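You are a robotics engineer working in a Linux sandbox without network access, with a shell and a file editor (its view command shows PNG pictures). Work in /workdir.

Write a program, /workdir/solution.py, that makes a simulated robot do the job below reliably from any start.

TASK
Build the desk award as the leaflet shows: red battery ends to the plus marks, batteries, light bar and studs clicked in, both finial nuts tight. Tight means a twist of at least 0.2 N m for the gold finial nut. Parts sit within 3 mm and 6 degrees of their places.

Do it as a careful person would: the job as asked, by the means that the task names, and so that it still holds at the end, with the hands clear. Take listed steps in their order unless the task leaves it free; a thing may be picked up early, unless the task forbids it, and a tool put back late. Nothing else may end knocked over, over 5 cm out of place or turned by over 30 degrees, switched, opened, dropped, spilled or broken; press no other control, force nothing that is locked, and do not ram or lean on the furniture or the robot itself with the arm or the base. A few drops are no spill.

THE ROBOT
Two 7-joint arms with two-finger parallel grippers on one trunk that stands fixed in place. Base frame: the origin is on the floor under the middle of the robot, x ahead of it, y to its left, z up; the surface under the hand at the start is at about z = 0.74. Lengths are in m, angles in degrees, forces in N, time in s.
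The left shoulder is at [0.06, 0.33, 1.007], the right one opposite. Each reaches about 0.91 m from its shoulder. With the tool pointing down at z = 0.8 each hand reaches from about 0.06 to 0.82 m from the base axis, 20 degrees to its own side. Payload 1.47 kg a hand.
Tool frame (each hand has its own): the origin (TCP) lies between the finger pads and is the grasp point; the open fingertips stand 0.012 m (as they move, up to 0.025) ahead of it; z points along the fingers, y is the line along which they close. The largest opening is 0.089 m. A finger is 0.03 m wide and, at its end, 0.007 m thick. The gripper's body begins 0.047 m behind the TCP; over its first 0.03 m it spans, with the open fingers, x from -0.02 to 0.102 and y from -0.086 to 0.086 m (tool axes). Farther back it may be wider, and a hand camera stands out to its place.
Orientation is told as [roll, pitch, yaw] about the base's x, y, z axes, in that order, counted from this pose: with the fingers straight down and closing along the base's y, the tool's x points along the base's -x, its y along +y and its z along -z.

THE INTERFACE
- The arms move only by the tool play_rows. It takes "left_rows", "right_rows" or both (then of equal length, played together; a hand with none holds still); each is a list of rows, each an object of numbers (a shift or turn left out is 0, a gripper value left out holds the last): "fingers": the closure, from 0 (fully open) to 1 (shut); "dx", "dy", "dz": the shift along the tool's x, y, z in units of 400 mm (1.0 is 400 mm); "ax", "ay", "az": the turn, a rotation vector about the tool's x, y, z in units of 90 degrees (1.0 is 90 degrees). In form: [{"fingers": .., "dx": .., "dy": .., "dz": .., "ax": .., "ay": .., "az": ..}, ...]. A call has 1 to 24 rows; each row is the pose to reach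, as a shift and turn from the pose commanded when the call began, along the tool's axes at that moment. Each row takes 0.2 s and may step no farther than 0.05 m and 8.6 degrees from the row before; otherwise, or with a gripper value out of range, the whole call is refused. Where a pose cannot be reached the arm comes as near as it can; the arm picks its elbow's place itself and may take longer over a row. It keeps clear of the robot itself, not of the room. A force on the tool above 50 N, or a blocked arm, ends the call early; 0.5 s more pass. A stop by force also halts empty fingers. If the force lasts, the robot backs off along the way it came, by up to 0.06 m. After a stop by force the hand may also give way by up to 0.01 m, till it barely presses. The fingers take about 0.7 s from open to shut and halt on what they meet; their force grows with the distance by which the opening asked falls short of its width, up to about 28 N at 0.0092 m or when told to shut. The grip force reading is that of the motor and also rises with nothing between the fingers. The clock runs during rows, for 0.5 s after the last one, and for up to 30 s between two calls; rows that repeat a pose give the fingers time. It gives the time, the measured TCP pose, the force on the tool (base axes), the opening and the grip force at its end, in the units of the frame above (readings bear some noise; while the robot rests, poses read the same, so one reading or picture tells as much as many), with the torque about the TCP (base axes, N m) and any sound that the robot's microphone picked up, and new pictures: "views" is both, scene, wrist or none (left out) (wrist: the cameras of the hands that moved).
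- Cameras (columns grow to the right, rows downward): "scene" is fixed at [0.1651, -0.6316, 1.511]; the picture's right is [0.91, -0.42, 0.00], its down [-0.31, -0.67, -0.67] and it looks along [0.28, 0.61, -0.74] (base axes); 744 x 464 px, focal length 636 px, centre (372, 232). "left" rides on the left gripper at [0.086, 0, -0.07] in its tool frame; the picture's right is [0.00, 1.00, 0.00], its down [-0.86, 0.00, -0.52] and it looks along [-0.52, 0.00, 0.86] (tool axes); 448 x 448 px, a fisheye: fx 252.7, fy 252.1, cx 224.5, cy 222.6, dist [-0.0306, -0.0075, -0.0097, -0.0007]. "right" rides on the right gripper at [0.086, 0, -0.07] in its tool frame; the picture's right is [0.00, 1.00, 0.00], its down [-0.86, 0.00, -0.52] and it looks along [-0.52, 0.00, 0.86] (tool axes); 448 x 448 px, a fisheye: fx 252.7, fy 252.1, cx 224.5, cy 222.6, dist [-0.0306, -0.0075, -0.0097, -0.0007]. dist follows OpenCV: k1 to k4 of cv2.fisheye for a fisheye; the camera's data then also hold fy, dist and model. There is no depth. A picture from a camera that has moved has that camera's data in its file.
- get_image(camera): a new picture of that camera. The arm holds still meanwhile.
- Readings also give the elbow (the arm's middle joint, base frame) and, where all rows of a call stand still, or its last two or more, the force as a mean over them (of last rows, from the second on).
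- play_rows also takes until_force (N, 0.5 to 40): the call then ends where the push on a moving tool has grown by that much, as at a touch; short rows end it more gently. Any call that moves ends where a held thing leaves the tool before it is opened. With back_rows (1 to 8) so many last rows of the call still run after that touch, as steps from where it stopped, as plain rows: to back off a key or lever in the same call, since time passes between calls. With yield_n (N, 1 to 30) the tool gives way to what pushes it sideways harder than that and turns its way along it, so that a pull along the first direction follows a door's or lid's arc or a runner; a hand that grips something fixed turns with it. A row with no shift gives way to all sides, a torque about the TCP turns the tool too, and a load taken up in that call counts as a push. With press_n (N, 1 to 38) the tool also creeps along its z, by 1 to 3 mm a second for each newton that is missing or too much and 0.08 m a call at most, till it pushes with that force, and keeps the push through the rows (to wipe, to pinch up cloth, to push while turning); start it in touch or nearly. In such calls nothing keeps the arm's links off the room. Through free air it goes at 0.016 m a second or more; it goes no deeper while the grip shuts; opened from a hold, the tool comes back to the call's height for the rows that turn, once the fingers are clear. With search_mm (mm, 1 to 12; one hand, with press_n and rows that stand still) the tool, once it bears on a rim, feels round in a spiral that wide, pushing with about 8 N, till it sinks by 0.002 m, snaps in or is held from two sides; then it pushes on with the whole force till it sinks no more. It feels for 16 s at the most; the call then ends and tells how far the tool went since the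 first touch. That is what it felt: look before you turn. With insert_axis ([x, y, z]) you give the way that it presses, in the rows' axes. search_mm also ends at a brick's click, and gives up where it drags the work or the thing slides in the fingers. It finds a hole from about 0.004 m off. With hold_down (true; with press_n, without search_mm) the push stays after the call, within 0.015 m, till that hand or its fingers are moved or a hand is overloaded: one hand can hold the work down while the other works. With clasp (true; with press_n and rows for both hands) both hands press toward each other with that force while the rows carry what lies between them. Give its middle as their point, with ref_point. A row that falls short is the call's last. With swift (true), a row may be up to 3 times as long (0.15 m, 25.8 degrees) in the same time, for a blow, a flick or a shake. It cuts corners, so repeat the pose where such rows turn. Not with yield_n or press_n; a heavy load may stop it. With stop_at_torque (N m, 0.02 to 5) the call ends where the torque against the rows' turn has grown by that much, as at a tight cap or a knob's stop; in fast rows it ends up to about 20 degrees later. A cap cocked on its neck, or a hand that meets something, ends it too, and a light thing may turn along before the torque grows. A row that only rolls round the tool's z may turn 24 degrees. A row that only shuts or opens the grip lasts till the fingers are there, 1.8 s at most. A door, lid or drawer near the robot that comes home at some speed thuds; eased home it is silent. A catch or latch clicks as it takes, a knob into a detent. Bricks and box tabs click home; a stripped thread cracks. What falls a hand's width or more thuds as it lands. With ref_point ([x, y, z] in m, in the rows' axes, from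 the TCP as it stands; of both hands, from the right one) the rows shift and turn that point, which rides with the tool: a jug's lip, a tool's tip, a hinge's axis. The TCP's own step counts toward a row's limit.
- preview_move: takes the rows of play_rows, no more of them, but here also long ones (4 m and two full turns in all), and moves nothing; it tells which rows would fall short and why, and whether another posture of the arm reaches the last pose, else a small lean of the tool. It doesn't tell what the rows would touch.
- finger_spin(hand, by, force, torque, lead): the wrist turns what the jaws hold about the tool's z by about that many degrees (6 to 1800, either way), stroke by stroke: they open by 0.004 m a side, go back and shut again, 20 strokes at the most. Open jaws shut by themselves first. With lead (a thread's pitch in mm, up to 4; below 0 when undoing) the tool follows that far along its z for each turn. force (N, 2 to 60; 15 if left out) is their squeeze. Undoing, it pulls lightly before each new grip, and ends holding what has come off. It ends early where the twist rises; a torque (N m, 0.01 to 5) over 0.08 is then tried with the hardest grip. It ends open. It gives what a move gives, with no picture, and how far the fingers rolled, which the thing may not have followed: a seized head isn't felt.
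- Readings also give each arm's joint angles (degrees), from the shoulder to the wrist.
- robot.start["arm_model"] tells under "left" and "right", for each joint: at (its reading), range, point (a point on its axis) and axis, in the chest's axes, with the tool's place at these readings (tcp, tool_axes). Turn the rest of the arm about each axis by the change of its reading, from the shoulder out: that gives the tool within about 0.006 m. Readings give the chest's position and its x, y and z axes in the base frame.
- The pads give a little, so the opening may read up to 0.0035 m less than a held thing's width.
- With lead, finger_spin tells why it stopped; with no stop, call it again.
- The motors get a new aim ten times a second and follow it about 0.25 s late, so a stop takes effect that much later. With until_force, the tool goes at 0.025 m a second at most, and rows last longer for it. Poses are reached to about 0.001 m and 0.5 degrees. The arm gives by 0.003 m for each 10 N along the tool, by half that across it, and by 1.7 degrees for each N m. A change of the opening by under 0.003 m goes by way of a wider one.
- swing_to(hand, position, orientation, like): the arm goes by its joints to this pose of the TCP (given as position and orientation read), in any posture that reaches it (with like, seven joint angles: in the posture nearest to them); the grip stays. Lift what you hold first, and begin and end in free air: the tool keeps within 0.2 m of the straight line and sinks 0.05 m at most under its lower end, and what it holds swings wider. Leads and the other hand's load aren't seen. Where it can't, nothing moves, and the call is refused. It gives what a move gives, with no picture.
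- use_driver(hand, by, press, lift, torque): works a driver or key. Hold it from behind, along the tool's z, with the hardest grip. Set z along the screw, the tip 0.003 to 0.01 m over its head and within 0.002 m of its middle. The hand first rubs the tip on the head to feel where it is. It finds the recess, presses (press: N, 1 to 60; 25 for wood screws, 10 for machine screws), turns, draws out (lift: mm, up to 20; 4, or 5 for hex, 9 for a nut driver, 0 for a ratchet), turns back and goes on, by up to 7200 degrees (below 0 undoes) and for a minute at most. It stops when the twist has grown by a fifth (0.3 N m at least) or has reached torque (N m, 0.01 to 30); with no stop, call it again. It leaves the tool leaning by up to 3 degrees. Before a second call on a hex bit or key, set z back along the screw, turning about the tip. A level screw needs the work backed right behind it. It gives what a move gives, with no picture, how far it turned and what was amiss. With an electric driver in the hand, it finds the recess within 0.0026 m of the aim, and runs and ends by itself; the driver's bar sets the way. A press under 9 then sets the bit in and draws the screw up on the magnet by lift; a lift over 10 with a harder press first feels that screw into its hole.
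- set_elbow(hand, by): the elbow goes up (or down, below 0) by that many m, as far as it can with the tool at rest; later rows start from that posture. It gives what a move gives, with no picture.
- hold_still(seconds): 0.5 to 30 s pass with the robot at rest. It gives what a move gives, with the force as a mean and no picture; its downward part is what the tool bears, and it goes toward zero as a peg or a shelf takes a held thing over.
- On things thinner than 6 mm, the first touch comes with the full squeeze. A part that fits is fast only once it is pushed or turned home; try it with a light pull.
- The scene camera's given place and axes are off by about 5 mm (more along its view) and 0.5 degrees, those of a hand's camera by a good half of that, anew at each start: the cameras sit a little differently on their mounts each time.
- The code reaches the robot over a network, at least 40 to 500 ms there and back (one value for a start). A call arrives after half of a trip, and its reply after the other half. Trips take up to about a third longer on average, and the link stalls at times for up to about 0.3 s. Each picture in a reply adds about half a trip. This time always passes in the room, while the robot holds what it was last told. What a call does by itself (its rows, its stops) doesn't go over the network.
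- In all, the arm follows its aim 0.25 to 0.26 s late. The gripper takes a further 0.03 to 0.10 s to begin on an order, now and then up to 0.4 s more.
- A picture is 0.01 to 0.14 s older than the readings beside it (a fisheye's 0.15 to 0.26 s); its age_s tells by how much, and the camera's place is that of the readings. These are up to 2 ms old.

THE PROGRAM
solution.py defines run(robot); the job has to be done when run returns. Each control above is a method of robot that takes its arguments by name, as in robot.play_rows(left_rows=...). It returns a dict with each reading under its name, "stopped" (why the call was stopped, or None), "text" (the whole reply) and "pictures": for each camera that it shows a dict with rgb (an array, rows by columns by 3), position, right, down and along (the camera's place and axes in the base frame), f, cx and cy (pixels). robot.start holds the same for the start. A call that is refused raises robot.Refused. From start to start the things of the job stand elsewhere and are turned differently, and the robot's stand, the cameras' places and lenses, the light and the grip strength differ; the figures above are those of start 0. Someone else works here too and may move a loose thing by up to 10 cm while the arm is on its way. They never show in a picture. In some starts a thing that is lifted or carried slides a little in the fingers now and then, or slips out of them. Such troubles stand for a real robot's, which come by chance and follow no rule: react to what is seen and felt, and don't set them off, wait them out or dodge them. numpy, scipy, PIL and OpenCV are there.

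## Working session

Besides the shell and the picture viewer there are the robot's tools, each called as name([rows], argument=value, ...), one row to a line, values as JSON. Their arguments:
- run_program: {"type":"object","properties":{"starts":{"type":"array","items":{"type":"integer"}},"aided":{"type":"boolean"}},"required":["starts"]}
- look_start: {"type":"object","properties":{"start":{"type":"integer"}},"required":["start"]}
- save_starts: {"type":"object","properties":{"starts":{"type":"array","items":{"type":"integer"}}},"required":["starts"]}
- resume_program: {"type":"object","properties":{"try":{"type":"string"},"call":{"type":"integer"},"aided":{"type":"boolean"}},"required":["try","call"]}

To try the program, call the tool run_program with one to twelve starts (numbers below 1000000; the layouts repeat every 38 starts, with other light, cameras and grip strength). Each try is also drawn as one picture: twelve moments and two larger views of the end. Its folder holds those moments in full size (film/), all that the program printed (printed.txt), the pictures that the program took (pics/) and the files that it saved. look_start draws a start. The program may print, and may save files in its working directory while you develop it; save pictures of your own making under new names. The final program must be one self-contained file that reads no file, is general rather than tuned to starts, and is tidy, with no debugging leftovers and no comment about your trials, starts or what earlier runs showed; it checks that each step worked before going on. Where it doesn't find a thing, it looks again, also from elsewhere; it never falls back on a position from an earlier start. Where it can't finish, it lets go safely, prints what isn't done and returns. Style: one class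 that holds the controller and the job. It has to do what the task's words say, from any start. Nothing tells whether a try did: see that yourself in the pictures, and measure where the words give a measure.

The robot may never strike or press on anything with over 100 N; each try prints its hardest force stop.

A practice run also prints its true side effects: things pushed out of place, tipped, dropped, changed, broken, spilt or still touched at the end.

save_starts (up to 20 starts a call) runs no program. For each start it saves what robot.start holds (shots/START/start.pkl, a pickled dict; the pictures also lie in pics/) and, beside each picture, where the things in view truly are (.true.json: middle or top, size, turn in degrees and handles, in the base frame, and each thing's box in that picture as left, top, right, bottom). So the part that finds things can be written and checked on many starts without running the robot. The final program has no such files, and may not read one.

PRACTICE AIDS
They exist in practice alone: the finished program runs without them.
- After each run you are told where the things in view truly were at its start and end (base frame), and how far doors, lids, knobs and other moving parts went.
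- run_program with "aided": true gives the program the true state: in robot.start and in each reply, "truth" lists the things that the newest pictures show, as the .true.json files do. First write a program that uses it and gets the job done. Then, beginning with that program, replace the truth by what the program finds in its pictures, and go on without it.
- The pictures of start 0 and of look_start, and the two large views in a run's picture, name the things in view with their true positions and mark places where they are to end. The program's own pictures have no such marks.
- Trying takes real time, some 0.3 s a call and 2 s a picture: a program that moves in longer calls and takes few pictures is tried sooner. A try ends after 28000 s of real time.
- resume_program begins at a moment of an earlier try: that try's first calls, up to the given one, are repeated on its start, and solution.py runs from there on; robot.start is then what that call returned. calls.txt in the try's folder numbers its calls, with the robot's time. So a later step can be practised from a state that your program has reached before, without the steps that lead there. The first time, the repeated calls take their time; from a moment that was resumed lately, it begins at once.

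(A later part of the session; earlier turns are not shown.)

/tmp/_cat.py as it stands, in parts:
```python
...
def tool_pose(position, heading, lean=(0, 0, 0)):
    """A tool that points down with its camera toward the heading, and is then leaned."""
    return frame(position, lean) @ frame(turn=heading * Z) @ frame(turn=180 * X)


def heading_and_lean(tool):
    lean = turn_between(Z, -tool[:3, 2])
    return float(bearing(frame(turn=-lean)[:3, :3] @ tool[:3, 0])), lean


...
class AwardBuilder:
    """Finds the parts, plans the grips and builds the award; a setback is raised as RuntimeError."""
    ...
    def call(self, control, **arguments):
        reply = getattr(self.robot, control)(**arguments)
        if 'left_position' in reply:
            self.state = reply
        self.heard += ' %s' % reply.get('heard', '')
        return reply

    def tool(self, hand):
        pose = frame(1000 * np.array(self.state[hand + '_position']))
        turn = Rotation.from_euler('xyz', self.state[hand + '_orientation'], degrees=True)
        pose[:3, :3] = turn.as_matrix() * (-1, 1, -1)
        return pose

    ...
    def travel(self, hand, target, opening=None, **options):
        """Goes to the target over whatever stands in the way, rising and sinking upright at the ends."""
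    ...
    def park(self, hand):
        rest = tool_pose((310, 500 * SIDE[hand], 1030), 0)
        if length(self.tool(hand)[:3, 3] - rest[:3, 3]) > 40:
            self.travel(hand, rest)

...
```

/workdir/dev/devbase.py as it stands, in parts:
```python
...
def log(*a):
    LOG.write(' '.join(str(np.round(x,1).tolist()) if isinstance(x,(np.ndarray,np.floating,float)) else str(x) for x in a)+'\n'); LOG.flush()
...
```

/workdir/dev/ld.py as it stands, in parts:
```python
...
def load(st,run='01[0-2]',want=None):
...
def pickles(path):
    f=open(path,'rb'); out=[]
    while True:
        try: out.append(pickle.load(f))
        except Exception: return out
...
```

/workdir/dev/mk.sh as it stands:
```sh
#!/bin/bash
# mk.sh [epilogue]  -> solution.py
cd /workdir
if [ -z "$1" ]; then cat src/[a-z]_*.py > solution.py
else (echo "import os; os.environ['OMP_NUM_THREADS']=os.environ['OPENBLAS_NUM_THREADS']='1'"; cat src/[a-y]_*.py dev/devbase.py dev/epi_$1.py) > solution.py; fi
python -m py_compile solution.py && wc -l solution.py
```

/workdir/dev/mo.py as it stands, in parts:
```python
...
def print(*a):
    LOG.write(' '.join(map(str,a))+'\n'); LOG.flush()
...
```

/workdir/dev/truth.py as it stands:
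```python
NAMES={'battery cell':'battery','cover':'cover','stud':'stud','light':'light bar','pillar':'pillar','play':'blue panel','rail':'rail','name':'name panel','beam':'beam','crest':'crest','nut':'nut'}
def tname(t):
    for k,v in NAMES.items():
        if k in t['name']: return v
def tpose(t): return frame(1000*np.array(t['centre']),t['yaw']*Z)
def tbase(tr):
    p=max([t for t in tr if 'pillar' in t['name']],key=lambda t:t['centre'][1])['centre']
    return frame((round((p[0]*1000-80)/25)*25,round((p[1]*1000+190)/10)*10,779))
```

```bash
cd /workdir; cat src/h_fit.py src/i_job.py src/z_run.py dev/devbase.py dev/epi_job.py dev/ld.py
```

```text
    # ------------------------------------------------------------ fitting

    def press(self, hand, force, turn=0, **options):
        """Pushes straight down with this force, turning clockwise meanwhile if asked."""
        here = self.tool(hand)
        turned = frame(here[:3, 3], -turn * Z) @ moved(here, -here[:3, 3])
        down = [float(part) for part in -here[2, :3]]
        return self.play(hand, [here] * 5 + [turned] * 2, press_n=force, insert_axis=down, **options)

    def is_home(self, hand, seat, slack):
        """Whether the held part has come down to its seat; if it seems not to, a picture tells whether it has slid."""
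        if slack < self.height_over(hand, seat) < slack + 9:
            self.gauge(hand, self.look(hand))
        return self.height_over(hand, seat) <= slack

    def insert(self, step, plan):
        """Lowers the held part into its place, feeling for the way in where it meets an edge."""
        hand, seat, kind, entry = plan.hand, plan.poses[1], self.kit[step[0]], self.entry(step)
        for _ in range(3):
            self.hover(hand, seat, entry + 14)
            self.settle(hand, moved(seat, (entry + 4) * Z) @ inverse(plan.part.grip))
            self.heard = ''
            for searches in range(3):
                if searches:
                    self.press(hand, 10, search_mm=2 + searches)
                self.sink(hand, seat, (0, entry))
                if kind.clicks and kind.slack < 4 and 'snap' not in self.heard:
                    self.press(hand, kind.clicks)
                if 'snap' in self.heard or self.is_home(hand, seat, kind.slack):
                    return
            self.play(hand, [moved(self.tool(hand), (entry + 14 - self.height_over(hand, seat)) * Z)], stride=8)
        raise RuntimeError('the %s does not go in' % step[0])

    def push_home(self, hand, part):
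        """Presses on a part with shut fingertips till it clicks."""
        top = part.pose[:3, 3] + (carry(part.pose, part.solid.corners)[:, 2].max() - part.pose[2, 3] + tip_reach(0)) * Z
        stop = self.stop([], self.relief(part), loose=False)
        tools = [tool_pose(top, heading) for heading in range(0, 360, 10)]
        tool = min(tools, key=lambda tool: self.strain(hand, tool) + self.crowding(stop, tool, 0)[0])
        self.travel(hand, moved(tool, 12 * Z), 0)
        self.settle(hand, moved(tool, 6 * Z), 0.6)
        self.play(hand, [moved(tool, -8 * Z)], stride=2.5, until_force=5)
        for force in (14, 22, 30):
            if 'snap' not in self.heard:
                self.press(hand, force)
        self.back_off(hand, 25)
        return self.look(hand, moved(tool, 30 * Z), 40)

    def screw(self, hand, seat):
        """Runs the held nut down its rod and tightens it."""
        self.press(hand, 4, turn=50)
        turned = 0
        while turned < 3600:
            reply = self.call('finger_spin', hand=hand, by=600, force=15, torque=TIGHT, lead=THREAD_PITCH)
            turned += abs(reply.get('fingers rolled', 600))
            if 'rose to the torque' in (reply['stopped'] or ''):
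                return
            if 'nothing' in (reply['stopped'] or ''):
                break
            here = self.tool(hand)
            self.settle(hand, tool_pose((*seat[:2, 3], here[2, 3]), heading_and_lean(here)[0]))
        raise RuntimeError('the nut does not tighten')

    def fit(self, step, plan):
        """Puts the held part in its place, makes it fast, and checks that it is there."""
        hand, kind = plan.hand, self.kit[step[0]]
        self.insert(step, plan)
        if step[0] == 'nut':
            self.screw(hand, plan.poses[1])
        part = self.let_go(hand, max(plan.openings[1], self.opening(hand)))
        views = [self.look(hand), self.view_of(hand, self.back_off(hand, 40, views='wrist'))]
        if kind.clicks and 'snap' not in self.heard:
            self.check(step, part, views, 6)
            views = [self.push_home(hand, part)]
            if 'snap' not in self.heard:
                raise RuntimeError('the %s does not click in' % step[0])
        self.check(step, part, views, 2.8)
        self.forget(part)
        part.step = step
        self.placed.append(part)

    def check(self, step, part, views, height):
        """Measures a part that has been let go and makes sure that it sits in its place, or no higher than this over it."""
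        places = [self.goal(step) @ twin for twin in self.kit[part.name].alike]
        place = min(places, key=lambda place: length(turn_of(inverse(place) @ part.pose)))
        part.pose = place
        self.fit_edges(part, views, (1.5, 1.5, 1.5, 2, 2, 2), (5, 4, 3, 2, 1.5))
        miss = (part.pose - place)[:3, 3]
        part.report = miss, turn_of(part.pose @ inverse(place)), part.fit, self.shown(part, views[-1])
        if self.shown(part, views[-1]) < 0 or length(miss[:2]) > 2.8 or miss[2] > height:
            raise RuntimeError('the %s does not sit in its place' % step[0])

    # ------------------------------------------------------------ the job

    def survey(self):
        """Finds the base, learns from it how the cameras sit on the hands, and finds the parts."""
        views = [view for hand in HANDS for view in self.survey_views(hand)]
        self.cast = {hand: mat_tint([view for view in views if view.hand == hand]) for hand in HANDS}
        if self.find_base(views) < 0.3:
            self.base.pose = None
            raise RuntimeError('the base is not to be seen')
        views += [view for hand in HANDS[::-1] for view in self.base_views(hand)]
        self.fit_edges(self.base, views, (10, 10, 0.1, 0.01, 0.01, 1), (4, 3, 2, 2, 1.5, 1.5), mounts=True)
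        self.gather(views)

    def seek(self, name):
        """Looks for lost parts where they were last known, and all over the bench if none of this kind is left."""
        while self.spots and self.missing():
            self.review(self.views_over(self.spots.pop()))
        self.spots = []
        for hand in HANDS[::SIDE['left' if name in ('cover', 'rail', 'name panel', 'blue panel') else 'right']]:
            if not any(part.name == name for part in self.loose):
                self.review(self.survey_views(hand))
        for x, y in ((-170, 0), (0, 0), (-130, 300), (-130, -300), (120, 330), (60, -450)):
            if not any(part.name == name for part in self.loose):
                self.review(self.views_over(carry(self.base.pose, (x, y, -30))))

    def recover(self, plan):
        """After a setback: puts back what is still in hand, notes what is lost, and gets the hand clear."""
        hand, load = plan.hand, self.held[plan.hand]
        grips = self.grips[plan.part.name]
        similar = np.einsum('gij,ij->g', grips.poses[:, :3, :3], plan.grip[:3, :3]) > 2.8
        self.blame[hand, plan.part.name] = self.blame.get((hand, plan.part.name), 0) + 1.0 * similar
        if load:
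            self.play(hand, [self.tool(hand)] * 4, opening=0)
            if self.opening(hand) > load.width - 4.5:
                return self.set_down(hand, plan.poses[0], plan.openings[0])
            self.held[hand] = None
            self.spots.append(self.tool(hand)[:3, 3])
        self.play(hand, [self.tool(hand)] * 4, max(plan.openings[1], self.opening(hand)))
        self.back_off(hand)

    def carry_out(self, step):
        """Does one step of the leaflet, trying again after setbacks."""
        self.blame, plan, trouble = {}, None, None
        for _ in range(12):
            try:
                if plan:
                    self.recover(plan)
                plan = None
                plan = self.study(step)
                self.pick(plan)
                if not plan.stops[1].loose:
                    return self.fit(step, plan)
                self.set_down(plan.hand, plan.poses[1], plan.openings[1])
                plan = None
            except (RuntimeError, self.robot.Refused) as setback:
                trouble = setback
                self.note(step, setback)
        raise RuntimeError(trouble or 'the %s cannot be brought to its place' % step[0])

    def note(self, step, setback):
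        print('Setback with the %s: %s' % (step[0], str(setback).split(';')[0]))

    def build(self):
        try:
            self.survey()
            for step in STEPS:
                self.carry_out(step)
            print('The award is built.')
        except (RuntimeError, self.robot.Refused) as trouble:
            print('Stopped: %s. Not done: %s.' % (trouble, ', '.join(step[0] for step in STEPS[len(self.placed):])))
        for hand in HANDS:
            try:
                self.park(hand)
            except (RuntimeError, self.robot.Refused) as trouble:
                print('The %s hand is not back at rest: %s' % (hand, trouble))


def run(robot):
    AwardBuilder(robot).build()

import os, pickle, time, traceback
exec(open('/workdir/dev/truth.py').read())
LOG=open('log.txt','w')
def log(*a):
    LOG.write(' '.join(str(np.round(x,1).tolist()) if isinstance(x,(np.ndarray,np.floating,float)) else str(x) for x in a)+'\n'); LOG.flush()
class Dev(AwardBuilder):
    def __init__(s,robot):
        s.n=0; s.tag=''; s.nv=0; s.vf=open('views.pkl','wb'); s.truth=robot.start.get('truth')
        s.number=int(os.getcwd().split('start')[-1].split('_')[0])
        super().__init__(robot)
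    def call(s,control,**k):
        s.n+=1
        r=super().call(control,**k)
        extra={a:v for a,v in r.items() if not a.startswith(('left_','right_','chest','left j','right j','stopped')) and a not in ('text','t','truth','pictures','taken','stops so far','head pan, tilt')}
        if extra or r['stopped'] and 'as was asked' not in r['stopped']: log('   >>',s.n,control,(r['stopped'] or '')[:110],str(extra)[:260])
        return r
    def view_of(s,hand,reply):
        v=super().view_of(hand,reply); v.number=s.nv; s.nv+=1
        d={k:x for k,x in v.__dict__.items() if k not in('smooth','odds','masks')}; d.update(rgb=cv2.imencode('.png',v.rgb,[cv2.IMWRITE_PNG_COMPRESSION,1])[1],tag=s.tag,call=s.n,truth=reply.get('truth'),joints=s.state[hand+'_joint angles'],t=s.state['t'])
        v.truth=reply.get('truth')
        pickle.dump(d,s.vf); s.vf.flush()
        return v
def R(x,n=1): return str(np.round(np.array(x,float),n).tolist()).replace(' ','')
class Job(Dev):
    def true(s,name,pos):
        c=[t for t in s.truth or [] if tname(t)==name]
        if c:
            t=min(c,key=lambda t:length(1000*np.array(t['centre'])-pos)); return 1000*np.array(t['centre']),t
        return None,None
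    def err(s,p,pose=None,axes=np.eye(3)):
        pose=p.pose if pose is None else pose
        c,t=s.true(p.name,pose[:3,3])
        return '' if t is None else 'err%s ty%d,%d'%(R((pose[:3,3]-c)@axes),t['yaw'],t['tilt'])
    def view_of(s,hand,reply):
        s.truth=reply.get('truth'); v=super().view_of(hand,reply)
        pickle.dump(dict(n=v.number,mount=s.mount,cast=s.cast,base=s.base.pose,loose=[(p.name,p.pose) for p in s.loose],placed=[(p.name,p.pose) for p in s.placed],held={h:p and (p.name,p.grip,p.width) for h,p in s.held.items()}),s.wf); s.wf.flush()
        return v
    def T(s): return 't%d c%d v%d'%(s.state['t'],s.n,s.nv)
    def survey_views(s,h): s.tag='survey'; return super().survey_views(h)
    def base_views(s,h): s.tag='base'; return super().base_views(h)
    def views_over(s,spot): s.tag='over'; log('  over',R(spot,0),s.missing(),s.T()); return super().views_over(spot)
    def close_views(s,*a): s.tag='close'; return super().close_views(*a)
    def gather(s,views):
        n=len(s.loose); super().gather(views)
        for p in s.loose[n:]: log('  found',p.name,R(p.pose[:3,3],0),'y%d t%d s%.2f f%.2f'%(bearing(p.pose[:3,0]),slant(p.pose[:3,2]),p.share,p.fit))
        if s.missing(): log('  MISSING',s.missing())
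    def search(s,name,views,old=None):
        f=super().search(name,views,old)
        if old: log('  re',name,*(('d'+R((f.pose-old.pose)[:3,3]),'y%d t%d s%.2f f%.2f l%.2f'%(bearing(f.pose[:3,0]),slant(f.pose[:3,2]),f.share,f.fit,f.least),s.err(f)) if f else ('LOST',R(old.pose[:3,3],0))),'v%d'%s.nv)
        return f
    def carry_out(s,step): log('STEP',step[0],step[1][1],s.T(),'cpu%d'%time.process_time()); return super().carry_out(step)
    def pick(s,p):
        s.tag='pick'
        log('  plan',p.hand,'relay' if p.stops[1].loose else 'fit','%.1f'%p.cost,R(p.poses[0][:3,3],0),'>',R(p.poses[1][:3,3],0),'lean',R([slant(-(q@p.grip)[:3,2]) for q in p.poses],0),'head',R([heading_and_lean(q@p.grip)[0] for q in p.poses],0),'grip',R(p.grip[:3,3],0),p.openings)
        super().pick(p); log('  held w%.1f'%s.opening(p.hand),R((p.part.grip-inverse(p.grip))[:3,3]),s.T())
    def gauge(s,h,v):
        l=s.held[h]; g=l.grip; super().gauge(h,v); f,sl,li,kn=l.trials; A=v.tool[:3,:3]
        d=lambda p:R([*((p-kn)[:3,3]@A)[[0,2]],(turn_of(p@inverse(kn))@A)[1]])
        log('  gauge','firm%s %.2f'%(d(f.pose),f.fit),'slip%s %.2f'%(d(sl.pose),sl.fit),'col'+d(li),'SLID' if sl.fit>f.fit+.1 else '',s.err(l,kn,A),'v%d'%v.number)
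    def hover(s,*a): s.tag='hover'; super().hover(*a); s.tag='in'
    def sink(s,h,pose,*a,**k):
        super().sink(h,pose,*a,**k); s.seat_=pose
        log('  sink',R((s.tool(h)@s.held[h].grip-pose)[:3,3]),'F',R(s.state[h+'_wrist_force'],0),'c%d'%s.n)
    def press(s,h,f,**k):
        r=super().press(h,f,**k)
        log('  press',f,k or '',R((s.tool(h)@s.held[h].grip-s.seat_)[:3,3]) if s.held[h] else R(s.tool(h)[:3,3]),'F',R(s.state[h+'_wrist_force'],0),'c%d'%s.n); return r
    def check(s,step,p,views,hh):
        try: super().check(step,p,views,hh)
        finally:
            c,t=s.true(p.name,p.pose[:3,3]); g=s.base.pose@frame(step[1],step[2]*Z)
            log('  check',R(p.report[0]),R(p.report[1],0),'f%.2f s%.2f'%p.report[2:],'' if t is None else 'TRUE%s y%d t%d'%(R(c-g[:3,3]),t['yaw'],t['tilt']),'v%d'%s.nv)
    def note(s,step,e): log('  SETBACK',str(e)[:140],s.T())
    def call(s,control,**k):
        r=AwardBuilder.call(s,control,**k); s.n+=1; st=r['stopped'] or ''
        x=[str(r[a]) if a=='heard' else '%s=%s'%(a[:50],str(r[a])[:150]) for a in r if a in('heard','fingers rolled') or 'out of reach' in a or 'short' in a]
        if x or st and 'as was asked' not in st: log('   >>',s.n,st.split(';')[0][-70:],*x,*([R(s.tool(k['hand'])[:3,3]),s.state[k['hand']+'_orientation']] if control=='finger_spin' else []))
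        return r
def run(robot):
    import gc
    b=Job(robot); b.wf=open('world.pkl','wb')
    try: b.build()
    except Exception: log(traceback.format_exc()); raise
    log('END',len(b.placed),b.T(),'cpu%d'%time.process_time())
import os; os.environ['OMP_NUM_THREADS']=os.environ['OPENBLAS_NUM_THREADS']='1'
import pickle,glob,time,sys
_src=''.join(open(f).read() for f in sorted(glob.glob('/workdir/src/[a-y]_*.py')))
open('/tmp/_cat.py','w').write(_src)
exec(compile(_src,'/tmp/_cat.py','exec')); exec(open('/workdir/dev/truth.py').read())
cv2.setNumThreads(1)
ALLT=pickle.load(open('/workdir/tmp/allt.pkl','rb'))
def rundir(st,run='*'): return sorted(d for d in glob.glob(f'/workdir/runs/{run}_start{st}') if os.path.exists(d+'/views.pkl'))[-1]
def load(st,run='01[0-2]',want=None):
    if run=='01[0-2]' and st in (38,39,41): run='009'
    f=open(rundir(st,run)+'/views.pkl','rb'); out=[]
    while True:
        try: d=pickle.load(f)
        except Exception: break
        if want and not want(d): continue
        d['rgb']=cv2.imdecode(d['rgb'],1); d['centre']=d['centre']-(0.5 if int(rundir(st,run).split('/')[-1][:3])<=12 else 0); out.append(SimpleNamespace(**d))
    return out
def sheet(ims,cols,path='/workdir/tmp/a.png'):
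    ims=list(ims); ims+=[np.zeros_like(ims[0])]*(-len(ims)%cols)
    cv2.imwrite(path,np.vstack([np.hstack(ims[i:i+cols]) for i in range(0,len(ims),cols)])[...,::-1])
def label(im,t): return cv2.putText(np.ascontiguousarray(im),str(t),(3,13),0,.45,(0,255,255))
def prep(b,views):
    for v in views: v.smooth=cv2.GaussianBlur(v.rgb.astype(np.float32),(0,0),0.6); v.odds=None; v.masks={}
    for h in HANDS:
        U=[v for v in views if v.hand==h and v.tag=='survey'][:4]
        if U: b.cast[h]=mat_tint(U)
    b.aim(views); return views
_B=None
def builder():
    global _B
    if _B is None: _B=AwardBuilder(SimpleNamespace(start={}))
    _B.loose,_B.placed=[],[]; _B.mount={h:np.zeros(6) for h in HANDS}; return _B
def crop(v,centre,half,zoom,things=(),others=(),b=None,gain=1.):
    c=np.clip(project(v,centre),half,447-half).round().astype(int)-half
    im=cv2.resize(np.clip(v.rgb[c[1]:c[1]+2*half,c[0]:c[0]+2*half]*gain,0,255).astype(np.uint8),None,fx=zoom,fy=zoom,interpolation=cv2.INTER_CUBIC)
    for t in things:
        s=visible_edges(v,t,[o for o in others if o is not t])
        for p in (project(v,carry(t.pose,t.solid.edge[s]))-c+.5)*zoom-.5: cv2.circle(im,tuple((p*4).round().astype(int)),4,(255,0,255),-1,shift=2)
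    return im
CAL=pickle.load(open('/workdir/tmp/cal.pkl','rb')) if os.path.exists('/workdir/tmp/cal.pkl') else {}
def world(st,want=None):
    """builder with calibrated mounts and true things (index = allt index, light bar last), and the views"""
    b=builder(); V=load(st,want=want); b.base.pose,b.mount=CAL[st][0].copy(),dict(CAL[st][1]); prep(b,V)
    tr=list(ALLT[st%38]); lb=[t for v in V for t in v.truth or [] if 'light bar' in t['name']]
    for t in tr+lb[:1]:
        n=tname(t); p=SimpleNamespace(name=n,solid=b.kit[n].solid,pose=tpose(t),t=t); b.loose.append(p)
        if t['tilt']>80: p.pose=p.pose@frame(turn=90*X)
    return b,V
def closeup(V,i,p):
    return [v for v in V if v.tag=='close %d'%i]
PAL=np.array([(0,255,0),(255,0,0),(0,80,255),(255,220,0),(255,0,255),(150,70,20),(0,255,255),(0,0,0),(0,0,0)],float)
def oddsim(o):
    return (np.einsum('cyx,ck->yxk',o.clip(0)/100.,PAL)+50*(o[:7]==0).all(0)[...,None]).clip(0,255).astype(np.uint8)
def pickles(path):
    f=open(path,'rb'); out=[]
    while True:
        try: out.append(pickle.load(f))
        except Exception: return out
_RUN={}
def moment(run,st,n):
    """builder in the state it had at view n of a job run, and that view"""
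    d='/workdir/runs/%03d_start%d'%(run,st)
    if d not in _RUN: _RUN.clear(); _RUN[d]=pickles(d+'/views.pkl'),pickles(d+'/world.pkl')
    V,W=_RUN[d]; w=W[n]; b=builder(); last=W[-1]
    b.mount,b.cast,b.base.pose=dict(w['mount'] if w['base'] is not None else last['mount']),last['cast'],last['base'].copy() if w['base'] is None else w['base'].copy()
    mk=lambda n,p,**k:SimpleNamespace(name=n,solid=b.kit[n].solid,pose=p,**k)
    b.loose=[mk(*x) for x in w['loose']]; b.placed=[mk(*x,step=s) for x,s in zip(w['placed'],STEPS)]; b.spots=[]; b.blame={}
    v=getview(b,n)
    b.held={h:x and mk(x[0],v.tool@x[1],grip=x[1],width=x[2]) for h,x in w['held'].items()}
    return b,v
def getview(b,n):
    d=dict(list(_RUN.values())[0][0][n]); d['rgb']=cv2.imdecode(d['rgb'],1); v=SimpleNamespace(**d)
    v.smooth=cv2.GaussianBlur(v.rgb.astype(np.float32),(0,0),0.6); v.odds=None; v.masks={}; b.aim([v]); return v
def oddsview(b,v):
    w=SimpleNamespace(**v.__dict__); w.rgb=oddsim(colour_odds(v,b.cast[v.hand]).reshape(9,448,448)); return w
```

```bash
cd /workdir; cat > /tmp/j.py <<'E'
exec(open('/workdir/dev/ld.py').read())
for st in (107,0):
    V=pickles('/workdir/runs/013_start%d/views.pkl'%st)
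    print(st,len(V))
    for d in V[:34]:
        h,l=heading_and_lean(d['tool'])
        if d['hand']=='left': print(d['number'],d['tag'],d['hand'][0],'c',d['call'],d['tool'][:3,3].round().astype(int).tolist(),'h%d'%h,l.round().astype(int).tolist(),[int(x) for x in d['joints']])
E
timeout 100 python /tmp/j.py; grep -v '^  found' runs/013_start107/log.txt | head -20 | cut -c1-260
```

```text
107 16
0 survey l c 4 [301, 390, 1012] h89 [5, 0, 0] [-1, -48, -6, 147, -9, 79, 86]
1 survey l c 5 [317, 400, 1006] h0 [0, -10, 0] [23, -61, -28, 152, -26, 76, 10]
2 survey l c 6 [468, 378, 995] h0 [0, -22, 0] [34, -35, -38, 145, -29, 44, 14]
3 survey l c 7 [456, 132, 991] h0 [0, -22, 0] [46, -19, -15, 138, -23, 44, 46]
4 survey l c 8 [304, 129, 998] h0 [0, -15, 0] [52, -41, -4, 150, -16, 62, 55]
13 base l c 21 [454, 50, 959] h-144 [0, 0, 0] [137, -34, -88, 112, -36, 72, -82]
14 base l c 23 [357, 29, 845] h0 [0, 0, 0] [152, -7, -106, 136, -11, 42, 53]
15 base l c 24 [409, -4, 959] h65 [0, 0, 0] [155, -8, -108, 114, -9, 62, 116]
0 43
0 survey l c 3 [300, 390, 1011] h89 [5, 0, 0] [-6, -48, -2, 148, -7, 79, 83]
1 survey l c 4 [317, 400, 1007] h0 [0, -10, 0] [18, -58, -25, 152, -22, 75, 7]
2 survey l c 5 [469, 379, 994] h0 [0, -22, 0] [29, -33, -34, 145, -24, 42, 10]
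3 survey l c 6 [453, 131, 992] h0 [0, -22, 0] [39, -19, -8, 138, -20, 43, 44]
4 survey l c 7 [308, 130, 998] h0 [0, -15, 0] [46, -40, 0, 150, -12, 61, 51]
13 base l c 20 [497, 159, 960] h-130 [0, 0, 0] [118, -27, -86, 116, -29, 68, -86]
14 base l c 21 [411, 130, 846] h0 [0, 0, 0] [92, -3, -62, 140, -3, 41, 32]
15 base l c 22 [468, 95, 961] h79 [0, 0, 0] [85, 1, -55, 117, 1, 62, 108]
22 close l c 44 [352, -22, 838] h24 [11, 5, 0] [171, -36, -112, 115, -37, 68, 103]
23 close l c 45 [430, -66, 828] h25 [11, 5, 0] [175, -76, -91, 91, -72, 99, 111]
24 pick l c 48 [425, -60, 778] h24 [11, 5, 0] [174, -79, -95, 93, -75, 95, 111]
25 hover l c 51 [445, 188, 819] h-90 [0, -12, 0] [113, -90, -80, 143, -94, 92, -14]
26 in l c 59 [446, 186, 792] h-90 [0, -12, 0] [113, -91, -85, 143, -99, 90, -13]
27 in l c 60 [436, 187, 825] h-90 [0, -12, 0] [113, -90, -79, 144, -93, 93, -13]
32 close l c 76 [388, -73, 836] h-59 [0, 0, 0] [165, -71, -90, 109, -73, 83, 34]
33 close l c 78 [388, -72, 835] h-59 [0, 0, 0] [165, -72, -90, 109, -73, 84, 34]
STEP battery 0 t89 c24 v16 cpu26
   >> 25  left hand out of reach, approached as far as the a=row 13 (row 13: joint 1 at its end (1 is at the shoulder); short by 0.013 m and 6.0 degrees)
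  SETBACK the left arm falls short t115 c25 v16
   >> 26  left hand out of reach, approached as far as the a=row 1 (row 1: joint 1 at its end (1 is at the shoulder); short by 0.008 m and 5.0 degrees)
  SETBACK the left arm falls short t117 c26 v16
   >> 27  left hand out of reach, approached as far as the a=row 1 (row 1: joint 1 at its end (1 is at the shoulder); short by 0.004 m and 4.0 degrees)
  SETBACK the left arm falls short t118 c27 v16
   >> 28  left hand out of reach, approached as far as the a=row 1 (row 1: joint 1 at its end (1 is at the shoulder); short by 0.005 m and 4.0 degrees)
  SETBACK the left arm falls short t119 c28 v16
   >> 29  left hand out of reach, approached as far as the a=row 1 (row 1: joint 1 at its end (1 is at the shoulder); short by 0.008 m and 6.0 degrees)
  SETBACK the left arm falls short t120 c29 v16
   >> 30  left hand out of reach, approached as far as the a=row 1 (row 1: joint 1 at its end (1 is at the shoulder); short by 0.003 m and 4.0 degrees)
  SETBACK the left arm falls short t122 c30 v16
   >> 31  left hand out of reach, approached as far as the a=row 1 (row 1: joint 1 at its end (1 is at the shoulder); short by 0.004 m and 4.0 degrees)
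  SETBACK the left arm falls short t123 c31 v16
   >> 32  left hand out of reach, approached as far as the a=row 1 (row 1: joint 1 at its end (1 is at the shoulder); short by 0.005 m and 4.0 degrees)
  SETBACK the left arm falls short t124 c32 v16
   >> 33  left hand out of reach, approached as far as the a=row 1 (row 1: joint 1 at its end (1 is at the shoulder); short by 0.004 m and 4.0 degrees)
  SETBACK the left arm falls short t125 c33 v16
   >> 34  left hand out of reach, approached as far as the a=row 1 (row 1: joint 1 at its end (1 is at the shoulder); short by 0.011 m and 3.0 degrees)
```

```bash
cd /workdir; python - <<'E'
import pickle
s=pickle.load(open('shots/0/start.pkl','rb'))
m=s['arm_model']
import json
for h in ('left','right'):
    print(h)
    for k,v in m[h].items():
        print(' ',k,v if k!='joints' else '')
        if k=='joints':
            for j in v: print('    ',j)
print([k for k in m if k not in('left','right')])
E
ls runs/013_start31 runs/013_start31/film; sed -n 262,270p runs/013_start31/calls.txt | cut -c1-250
```

```text
left
  at [-23.04, -14.57, 11.29, 115.88, 2.88, 78.43, 167.32]
  range [[-175.0, 175.0], [-116.0, 118.0], [-175.0, 175.0], [-3.0, 181.0], [-175.0, 175.0], [-95.0, 178.0], [-175.0, 175.0]]
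  point [[0.06, 0.33, 0.0], [0.06, 0.33, 0.0], [-0.0078, 0.3012, 0.2836], [0.0421, 0.3112, 0.2965], [0.3854, 0.3845, 0.3036], [0.3854, 0.3845, 0.3036], [0.4596, 0.4012, 0.2066]]
  axis [[0.0, 0.0, -1.0], [-0.3914, 0.9202, 0.0], [0.2314, 0.0984, -0.9679], [-0.2095, 0.9766, 0.0492], [-0.9558, -0.2151, 0.2006], [-0.2196, 0.9756, -0.0001], [0.0, 0.0001, 1.0]]
  slides [False, False, False, False, False, False, False]
  tcp [0.4596, 0.4012, 0.0568]
  tool_axes [[-1.0, -0.0002, 0.0], [-0.0002, 1.0, -0.0001], [0.0, -0.0001, -1.0]]
right
  at [36.88, -6.28, 5.17, 109.14, 0.58, 77.1, -138.13]
  range [[-175.0, 175.0], [-116.0, 118.0], [-175.0, 175.0], [-3.0, 181.0], [-175.0, 175.0], [-95.0, 178.0], [-175.0, 175.0]]
  point [[0.06, -0.33, 0.0], [0.06, -0.33, 0.0], [0.0344, -0.3492, 0.2912], [0.0731, -0.3143, 0.297], [0.334, -0.0792, 0.2961], [0.334, -0.0792, 0.2961], [0.3906, -0.0284, 0.1991]]
  axis [[0.0, 0.0, 1.0], [-0.6001, 0.7999, 0.0], [-0.0875, -0.0656, 0.994], [-0.6694, 0.7429, -0.0099], [0.7257, 0.6509, -0.2231], [-0.6677, 0.7444, 0.0], [0.0001, 0.0001, -1.0]]
  slides [False, False, False, False, False, False, False]
  tcp [0.3906, -0.0284, 0.0493]
  tool_axes [[-1.0, -0.0003, -0.0001], [-0.0003, 1.0, 0.0001], [0.0001, 0.0001, -1.0]]
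[]
runs/013_start31:
calls.txt
film
film.png
log.txt
pics
printed.txt
solution.py
views.pkl
world.pkl

runs/013_start31/film:
00_0s.png
01_26s.png
02_67s.png
03_118s.png
04_147s.png
05_188s.png
06_268s.png
07_337s.png
08_417s.png
09_518s.png
10_711s.png
11_828s.png
262 607.9 s play_rows
263 609.2 s play_rows
264 610.3 s play_rows
265 611.5 s play_rows
266 612.7 s play_rows
267 615.5 s play_rows
268 617.5 s play_rows
269 618.5 s play_rows
270 620.3 s play_rows
```

```bash
cd /workdir; cat > dev/epi_elb.py <<'E'
def run(robot):
    b=AwardBuilder(robot)
    def J(t,h='left'):
        log(t,'t%.1f'%b.state['t'],[int(x) for x in b.state[h+'_joint angles']],np.array(b.state[h+'_elbow'])*1000,b.tool(h)[:3,3],np.array(b.state[h+'_orientation']))
    def up(h='left',by=.3):
        try: r=b.call('set_elbow',hand=h,by=by); log('   ',r['stopped'],[ (k,r[k]) for k in r if not k.startswith(('left','right','chest','text','pictures','t'))])
        except robot.Refused as e: log('refused',e)
        J(' up',h)
    def swing(h,like,pose=None):
        pose=b.tool(h) if pose is None else pose
        o=Rotation.from_matrix(pose[:3,:3]*(-1,1,-1)).as_euler('xyz',degrees=True)
        try: r=b.call('swing_to',hand=h,position=[float(x)/1000 for x in pose[:3,3]],orientation=[float(x) for x in o],like=like); log('   ',r['stopped'],[ (k,r[k]) for k in r if not k.startswith(('left','right','chest','text','pictures','t'))])
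        except robot.Refused as e: log('refused',e)
        J(' swing',h)
    b.park('right'); J('rpark','right'); up('right')
    for p,hd in (((300,390,1012),89),((317,400,1006),0),((456,132,991),0),((310,500,1030),0),((454,50,1000),-144),((357,29,1000),0),((409,-4,1000),65)):
        b.travel('left',tool_pose(p,hd)); J('go')
    up(); 
    swing('left',[45,0,0,120,0,60,105])
    swing('left',[-30,-50,0,140,0,80,-30],tool_pose((310,500,1030),0))
    for p,hd in (((454,50,1000),-144),((357,29,1000),0),((409,-4,1000),65),((376,-219,1000),30),((376,-219,1000),-150),((300,300,1000),100),((300,300,1000),-100)):
        try: b.travel('left',tool_pose(p,hd))
        except RuntimeError as e: log(e)
        J('go'); up()
    up(by=-.1); up(by=.05); up()
E
dev/mk.sh elb
```

```text
1536 solution.py
```

run_program(starts=[107], aided=true)

```text
start 107: the program ran to its end; ended at 107 s after 36 calls; force stops 0; side effects: none; picture: runs/014_start107/film.png
truly, at the start (base frame, m): maple battery cover middle [0.27, 0.28, 0.76], turned -90.0 degrees; grooved maple pillar middle [0.505, -0.16, 0.809], turned -90.0 degrees; grooved maple pillar middle [0.505, -0.23, 0.809], turned 90.0 degrees; blue play panel middle [0.499, 0.28, 0.784], turned -90.0 degrees; walnut middle rail middle [0.334, 0.345, 0.755], turned -100.0 degrees; gold name panel middle [0.557, 0.339, 0.759], turned -77.0 degrees; walnut top beam middle [0.303, 0.03, 0.756], turned -90.0 degrees; gold star crest middle [0.45, -0.3, 0.78], turned -90.0 degrees; green battery cell middle [0.376, -0.219, 0.756], turned -48.0 degrees; green battery cell middle [0.514, -0.301, 0.756], turned -100.0 degrees; green battery cell middle [0.357, -0.316, 0.756], turned -105.0 degrees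; blue star stud middle [0.357, -0.131, 0.754], turned 23.0 degrees; blue star stud middle [0.318, -0.218, 0.754], turned -18.0 degrees; blue star stud middle [0.534, -0.37, 0.745], turned 134.0 degrees; gold finial nut middle [0.238, -0.377, 0.754], turned 28.0 degrees; gold finial nut middle [0.247, 0.0, 0.763], turned 27.0 degrees
truly, at the end (base frame, m): maple battery cover middle [0.27, 0.28, 0.76], turned -90.0 degrees; grooved maple pillar middle [0.505, -0.16, 0.809], turned -90.0 degrees; grooved maple pillar middle [0.505, -0.23, 0.809], turned 90.0 degrees; blue play panel middle [0.499, 0.28, 0.784], turned -90.0 degrees; walnut middle rail middle [0.334, 0.345, 0.755], turned -100.0 degrees; gold name panel middle [0.557, 0.339, 0.759], turned -77.0 degrees; walnut top beam middle [0.303, 0.03, 0.756], turned -90.0 degrees; gold star crest middle [0.45, -0.3, 0.78], turned -90.0 degrees; green battery cell middle [0.376, -0.219, 0.756], turned -48.0 degrees; green battery cell middle [0.514, -0.301, 0.756], turned -100.0 degrees; green battery cell middle [0.357, -0.316, 0.756], turned -105.0 degrees; blue star stud middle [0.357, -0.131, 0.754], turned 23.0 degrees; blue star stud middle [0.318, -0.218, 0.754], turned -18.0 degrees; blue star stud middle [0.534, -0.37, 0.745], turned 134.0 degrees; gold finial nut middle [0.238, -0.377, 0.754], turned 28.0 degrees; gold finial nut middle [0.247, 0.0, 0.763], turned 27.0 degrees
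```

```bash
cd /workdir; cut -c1-220 runs/014_start107/log.txt
```

```text
rpark t7.9 [-10, -36, -17, 137, -10, 78, -23] [-79.0, -321.2, 1273.2] [310.6, -500.7, 1030.5] [0.1, 0.0, -179.8]
    None [('stopped', None)]
 up t9.1 [-23, -35, -8, 137, -4, 77, -29] [-57.0, -287.4, 1274.3] [310.6, -500.6, 1030.4] [0.1, 0.0, -179.8]
go t18.6 [-1, -47, -8, 147, -6, 80, 82] [-122.8, 332.5, 1242.8] [301.4, 389.7, 1012.6] [0.1, -0.2, -91.0]
go t22.3 [22, -49, -27, 145, -20, 81, 7] [-107.8, 426.9, 1235.0] [316.9, 398.9, 1005.5] [0.1, -0.3, -179.8]
go t26.1 [42, -6, -14, 119, -1, 66, 27] [83.1, 328.7, 1306.1] [455.8, 130.3, 991.5] [0.1, -0.1, 179.7]
go t30.3 [17, -46, -36, 136, -25, 84, -7] [-108.4, 414.1, 1239.7] [309.9, 503.3, 1030.5] [-0.2, 0.3, -179.7]
go t36.9 [77, 1, -42, 109, 1, 68, -109] [105.9, 291.9, 1301.8] [453.1, 49.2, 1000.0] [-0.1, -0.3, 36.0]
go t42.3 [75, -11, -28, 122, -5, 68, 50] [81.7, 352.8, 1302.9] [357.0, 29.0, 1002.0] [0.1, -0.1, 179.8]
go t45.5 [69, 1, -25, 110, 0, 68, 108] [99.0, 288.9, 1299.5] [408.5, -3.3, 998.7] [0.3, 0.0, -115.0]
    None [('stopped', None)]
 up t46.5 [69, 1, -25, 110, 0, 68, 108] [99.0, 288.9, 1299.5] [408.5, -3.3, 998.7] [0.3, 0.0, -115.0]
    None [('stopped', None)]
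 swing t48.2 [69, 1, -25, 110, 0, 68, 108] [99.0, 288.9, 1299.5] [408.5, -3.3, 998.7] [0.3, 0.0, -115.0]
    None [('stopped', None)]
 swing t51.8 [-17, -36, -12, 137, -7, 77, -26] [-71.1, 302.8, 1272.2] [309.8, 499.9, 1030.2] [0.0, 0.1, -180.0]
go t58.3 [26, 1, 8, 109, 0, 68, -108] [106.7, 298.7, 1299.2] [454.5, 50.7, 1000.3] [-0.1, 0.2, 35.8]
    None [('stopped', None)]
 up t59.4 [27, 1, 8, 109, 0, 68, -108] [106.7, 298.7, 1299.2] [454.3, 50.3, 1000.3] [-0.1, 0.2, 35.8]
go t64.8 [25, -10, 18, 122, 3, 68, 42] [45.9, 316.5, 1304.9] [358.4, 29.2, 1001.8] [0.0, 0.1, 179.9]
    None [('stopped', None)]
 up t66.0 [25, -10, 18, 122, 3, 68, 42] [45.9, 316.5, 1304.9] [358.4, 29.3, 1001.8] [0.0, 0.1, 179.9]
go t69.2 [22, 1, 21, 110, 0, 68, 109] [104.3, 287.1, 1298.8] [407.2, -4.4, 998.9] [-0.2, -0.1, -115.0]
    None [('stopped', None)]
 up t70.3 [22, 1, 21, 110, 0, 68, 109] [104.3, 287.1, 1298.8] [407.2, -4.4, 998.9] [-0.2, -0.1, -115.0]
go t72.9 [43, 36, 27, 64, -16, 82, 98] [197.1, 165.5, 1213.4] [376.5, -219.5, 998.1] [-0.1, 0.0, -149.8]
    None [('stopped', None)]
 up t74.3 [56, 34, 6, 64, -3, 81, 92] [169.2, 155.1, 1216.9] [376.5, -219.5, 998.0] [-0.1, 0.0, -149.8]
go t81.5 [39, 37, 34, 63, -20, 84, -79] [206.9, 169.2, 1214.2] [376.3, -218.3, 1000.8] [0.0, -0.1, 30.3]
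    None [('stopped', None)]
 up t82.8 [48, 35, 19, 64, -11, 82, -84] [184.6, 165.0, 1219.2] [376.5, -218.7, 1000.5] [0.0, -0.1, 30.3]
go t91.8 [2, -49, 3, 150, 2, 78, 103] [-128.0, 337.6, 1238.0] [299.9, 300.9, 1003.1] [0.3, 0.0, -80.4]
    None [('stopped', None)]
 up t92.9 [2, -49, 3, 150, 2, 78, 103] [-128.0, 337.6, 1238.0] [300.0, 300.9, 1003.0] [0.3, 0.0, -80.4]
go t100.5 [58, -62, -33, 148, -29, 89, -58] [-39.2, 550.7, 1183.9] [300.2, 300.0, 1000.0] [0.0, -0.2, 79.9]
    None [('stopped', None)]
 up t102.1 [18, -48, -8, 150, -6, 78, -85] [-113.0, 395.9, 1240.1] [300.7, 299.8, 1000.0] [0.1, -0.3, 79.9]
    None [('stopped', None)]
 up t103.9 [74, -72, -39, 146, -38, 98, -46] [21.4, 596.8, 1136.5] [301.2, 300.1, 1000.1] [0.1, -0.1, 80.0]
    None [('stopped', None)]
 up t105.2 [59, -61, -34, 147, -29, 89, -58] [-37.2, 549.0, 1184.7] [301.0, 300.1, 1000.2] [0.2, -0.3, 80.0]
    None [('stopped', None)]
 up t106.8 [18, -48, -8, 149, -6, 78, -85] [-114.7, 395.7, 1241.7] [301.1, 299.9, 1000.0] [0.2, -0.3, 80.0]
```

```bash
cd /workdir; grep -n -A40 'STEP rail' runs/013_start31/log.txt | cut -c1-200 | head -60; grep -n "pop\|thud\|snap" runs/*/log.txt runs/*/printed.txt 2>/dev/null | cut -c1-170 | head -40
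```

```text
126:STEP rail 0 t551 c236 v89 cpu45
127-  re rail d[-0.5,-0.0,-0.0] y-99 t0 s0.94 f0.58 l0.97 err[0.3,1.3,0.6] ty-100,0 v91
128-  plan left fit 1.1 [334.0,346.0,756.0] > [457.0,31.0,866.0] lean [0.0,0.0] head [80.0,-90.0] grip [0.0,0.0,21.0] [34, 25]
129-  held w16.1 [-0.1,0.0,-0.5] t567 c243 v92
130-  gauge firm[-0.0,-0.0,-0.0] 0.16 slip[-0.1,-0.6,-0.1] 0.21 col[-0.6,3.5,-4.1]  err[1.6,0.6,0.0] ty90,0 v92
131-  sink [-0.2,-0.5,30.4] F [-0.0,-0.0,-0.0] c250
132-   >> 251  row 7 (left hand): it sank and bears again, or is held from two sides
133-  press 10 {'search_mm': 3} [0.6,-2.9,-1.8] F [-1.0,0.0,1.0] c251
134-  sink [0.6,-2.8,-1.8] F [-0.0,1.0,1.0] c252
135-  check [1.6,-0.1,-0.7] [1.0,0.0,-0.0] f0.62 s0.22 TRUE[0.3,-0.9,0.5] y90 t0 v95
136-STEP name panel 0 t591 c255 v95 cpu46
137-  re name panel d[0.2,-0.4,0.1] y-77 t0 s0.60 f0.46 l0.65 err[0.0,3.3,0.5] ty-77,0 v97
138-  plan left fit 0.3 [557.0,342.0,759.0] > [457.0,31.0,883.0] lean [0.0,0.0] head [-77.0,-90.0] grip [0.0,0.0,20.0] [24, 15]
139-  held w6.2 [0.1,0.0,0.0] t604 c261 v98
140-  gauge firm[-0.0,-0.0,0.0] 0.20 slip[0.9,-0.9,2.0] 0.37 col[0.4,3.8,-7.7] SLID err[-3.0,-0.2,-0.0] ty-90,0 v98
141-   >> 267  11 (left hand): the force on the tool changed by as much as was asked pop
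142-  sink [-0.0,-0.2,1.1] F [-1.0,0.0,0.0] c267
143-  check [0.6,-0.1,0.3] [1.0,0.0,-0.0] f0.66 s-0.88 TRUE[-0.7,-2.9,-0.5] y-90 t0 v101
144-  SETBACK the name panel does not sit in its place t620 c270 v101
145-  re name panel d[-0.2,1.8,-1.0] y-90 t1 s0.23 f0.87 l-0.77 err[1.0,4.7,-0.2] ty-90,0 v103
146-  re name panel d[0.3,1.0,0.6] y-90 t3 s0.27 f0.75 l-0.66 err[1.3,5.7,0.4] ty-90,0 v105
147-  re name panel d[-0.4,1.0,0.8] y-90 t4 s0.28 f0.69 l-0.64 err[0.9,6.7,1.2] ty-90,0 v107
148-  re name panel d[-0.1,0.3,0.4] y-90 t3 s0.28 f0.78 l-0.75 err[0.8,7.0,1.6] ty-90,0 v109
149-  re name panel d[-0.3,-1.2,0.8] y-89 t4 s0.25 f0.82 l-0.79 err[0.5,5.8,2.4] ty-90,0 v111
150-  SETBACK the name panel is not where it was seen t653 c283 v111
151-  re name panel d[-0.3,-0.9,-0.1] y-89 t4 s0.26 f0.69 l-0.78 err[0.2,4.9,2.3] ty-90,0 v113
152-  re name panel d[0.2,-0.2,-0.3] y-89 t3 s0.29 f0.61 l-0.56 err[0.4,4.7,2.0] ty-90,0 v115
153-  re name panel d[0.0,0.1,0.2] y-89 t3 s0.29 f0.58 l-0.64 err[0.4,4.8,2.2] ty-90,0 v117
154-  re name panel d[0.6,-0.2,-1.7] y-90 t4 s0.29 f0.74 l-0.67 err[1.0,4.7,0.5] ty-90,0 v119
155-  re name panel d[0.1,0.9,0.2] y-90 t3 s0.25 f0.76 l-0.73 err[1.1,5.6,0.7] ty-90,0 v121
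156-  SETBACK the name panel is not where it was seen t676 c293 v121
157-  re name panel d[-0.1,0.6,0.9] y-90 t3 s0.26 f0.78 l-0.67 err[1.0,6.2,1.6] ty-90,0 v123
158-  re name panel d[0.3,-0.2,-1.3] y-90 t3 s0.27 f0.67 l-0.74 err[1.3,6.0,0.3] ty-90,0 v125
159-  re name panel d[-0.5,0.4,0.9] y-90 t3 s0.27 f0.64 l-0.64 err[0.8,6.4,1.1] ty-90,0 v127
160-  re name panel d[0.1,0.8,0.5] y-90 t3 s0.30 f0.72 l-0.74 err[0.9,7.2,1.6] ty-90,0 v129
161-  re name panel d[-0.5,-2.2,0.6] y-89 t3 s0.24 f0.80 l-0.86 err[0.4,4.9,2.2] ty-90,0 v131
162-  SETBACK the name panel is not where it was seen t699 c303 v131
163-  re name panel d[0.6,-0.2,-0.7] y-90 t3 s0.28 f0.69 l-0.69 err[1.0,4.7,1.5] ty-90,0 v133
164-  re name panel d[-0.1,-1.2,-0.2] y-90 t3 s0.26 f0.73 l-0.73 err[0.9,3.4,1.3] ty-90,0 v135
165-  re name panel d[-0.2,0.1,0.1] y-90 t4 s0.29 f0.61 l-0.54 err[0.7,3.5,1.4] ty-90,0 v137
166-  re name panel d[0.3,-1.1,-0.2] y-90 t3 s0.29 f0.74 l-0.44 err[1.1,2.4,1.2] ty-90,0 v139
runs/006_start31/log.txt:45:   >> 45 play_rows None {'heard': 'thud'}
runs/006_start31/log.txt:222:   >> 167 play_rows stopped in row 9 (left hand): the held thing left the tool; the commanded pose is now the measured one {'heard': 'thud, t
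runs/007_start31/log.txt:9:   >> 16 play_rows  {'heard': 'snap'}
runs/007_start31/log.txt:29:   >> 56 play_rows  {'heard': 'snap'}
runs/007_start31/log.txt:45:   >> 96 play_rows stopped in row 5 (right hand): the force on the tool changed by as much as was asked; the commanded pose now lies on the ro
runs/007_start31/log.txt:47:   >> 97 play_rows  {'heard': 'snap'}
runs/007_start31/log.txt:54:   >> 117 play_rows stopped in row 6 (right hand): the force on the tool changed by as much as was asked; the commanded pose now lies on the r
runs/007_start31/log.txt:64:   >> 137 play_rows stopped in row 6 (right hand): it sank and bears again, or is held from two sides; the commanded pose is now the measured 
runs/008_start31/log.txt:12:   >> 25 play_rows  {'heard': 'snap'}
runs/013_start0/log.txt:24:   >> 38  snap
runs/013_start0/log.txt:34:   >> 57  snap
runs/013_start31/log.txt:24:   >> 41  snap
runs/013_start31/log.txt:33:   >> 55  snap
runs/013_start31/log.txt:42:   >> 70  snap
runs/013_start31/log.txt:67:   >> 116 row 7 (right hand): it sank and bears again, or is held from two sides snap
runs/013_start31/log.txt:76:   >> 132  6 (right hand): the force on the tool changed by as much as was asked snap
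runs/013_start31/log.txt:87:   >> 154  row 7 (left hand): it sank and bears again, or is held from two sides snap
runs/013_start31/log.txt:99:   >> 181 w 5 (left hand): the force on the tool changed by as much as was asked snap
runs/013_start31/log.txt:141:   >> 267  11 (left hand): the force on the tool changed by as much as was asked pop
```

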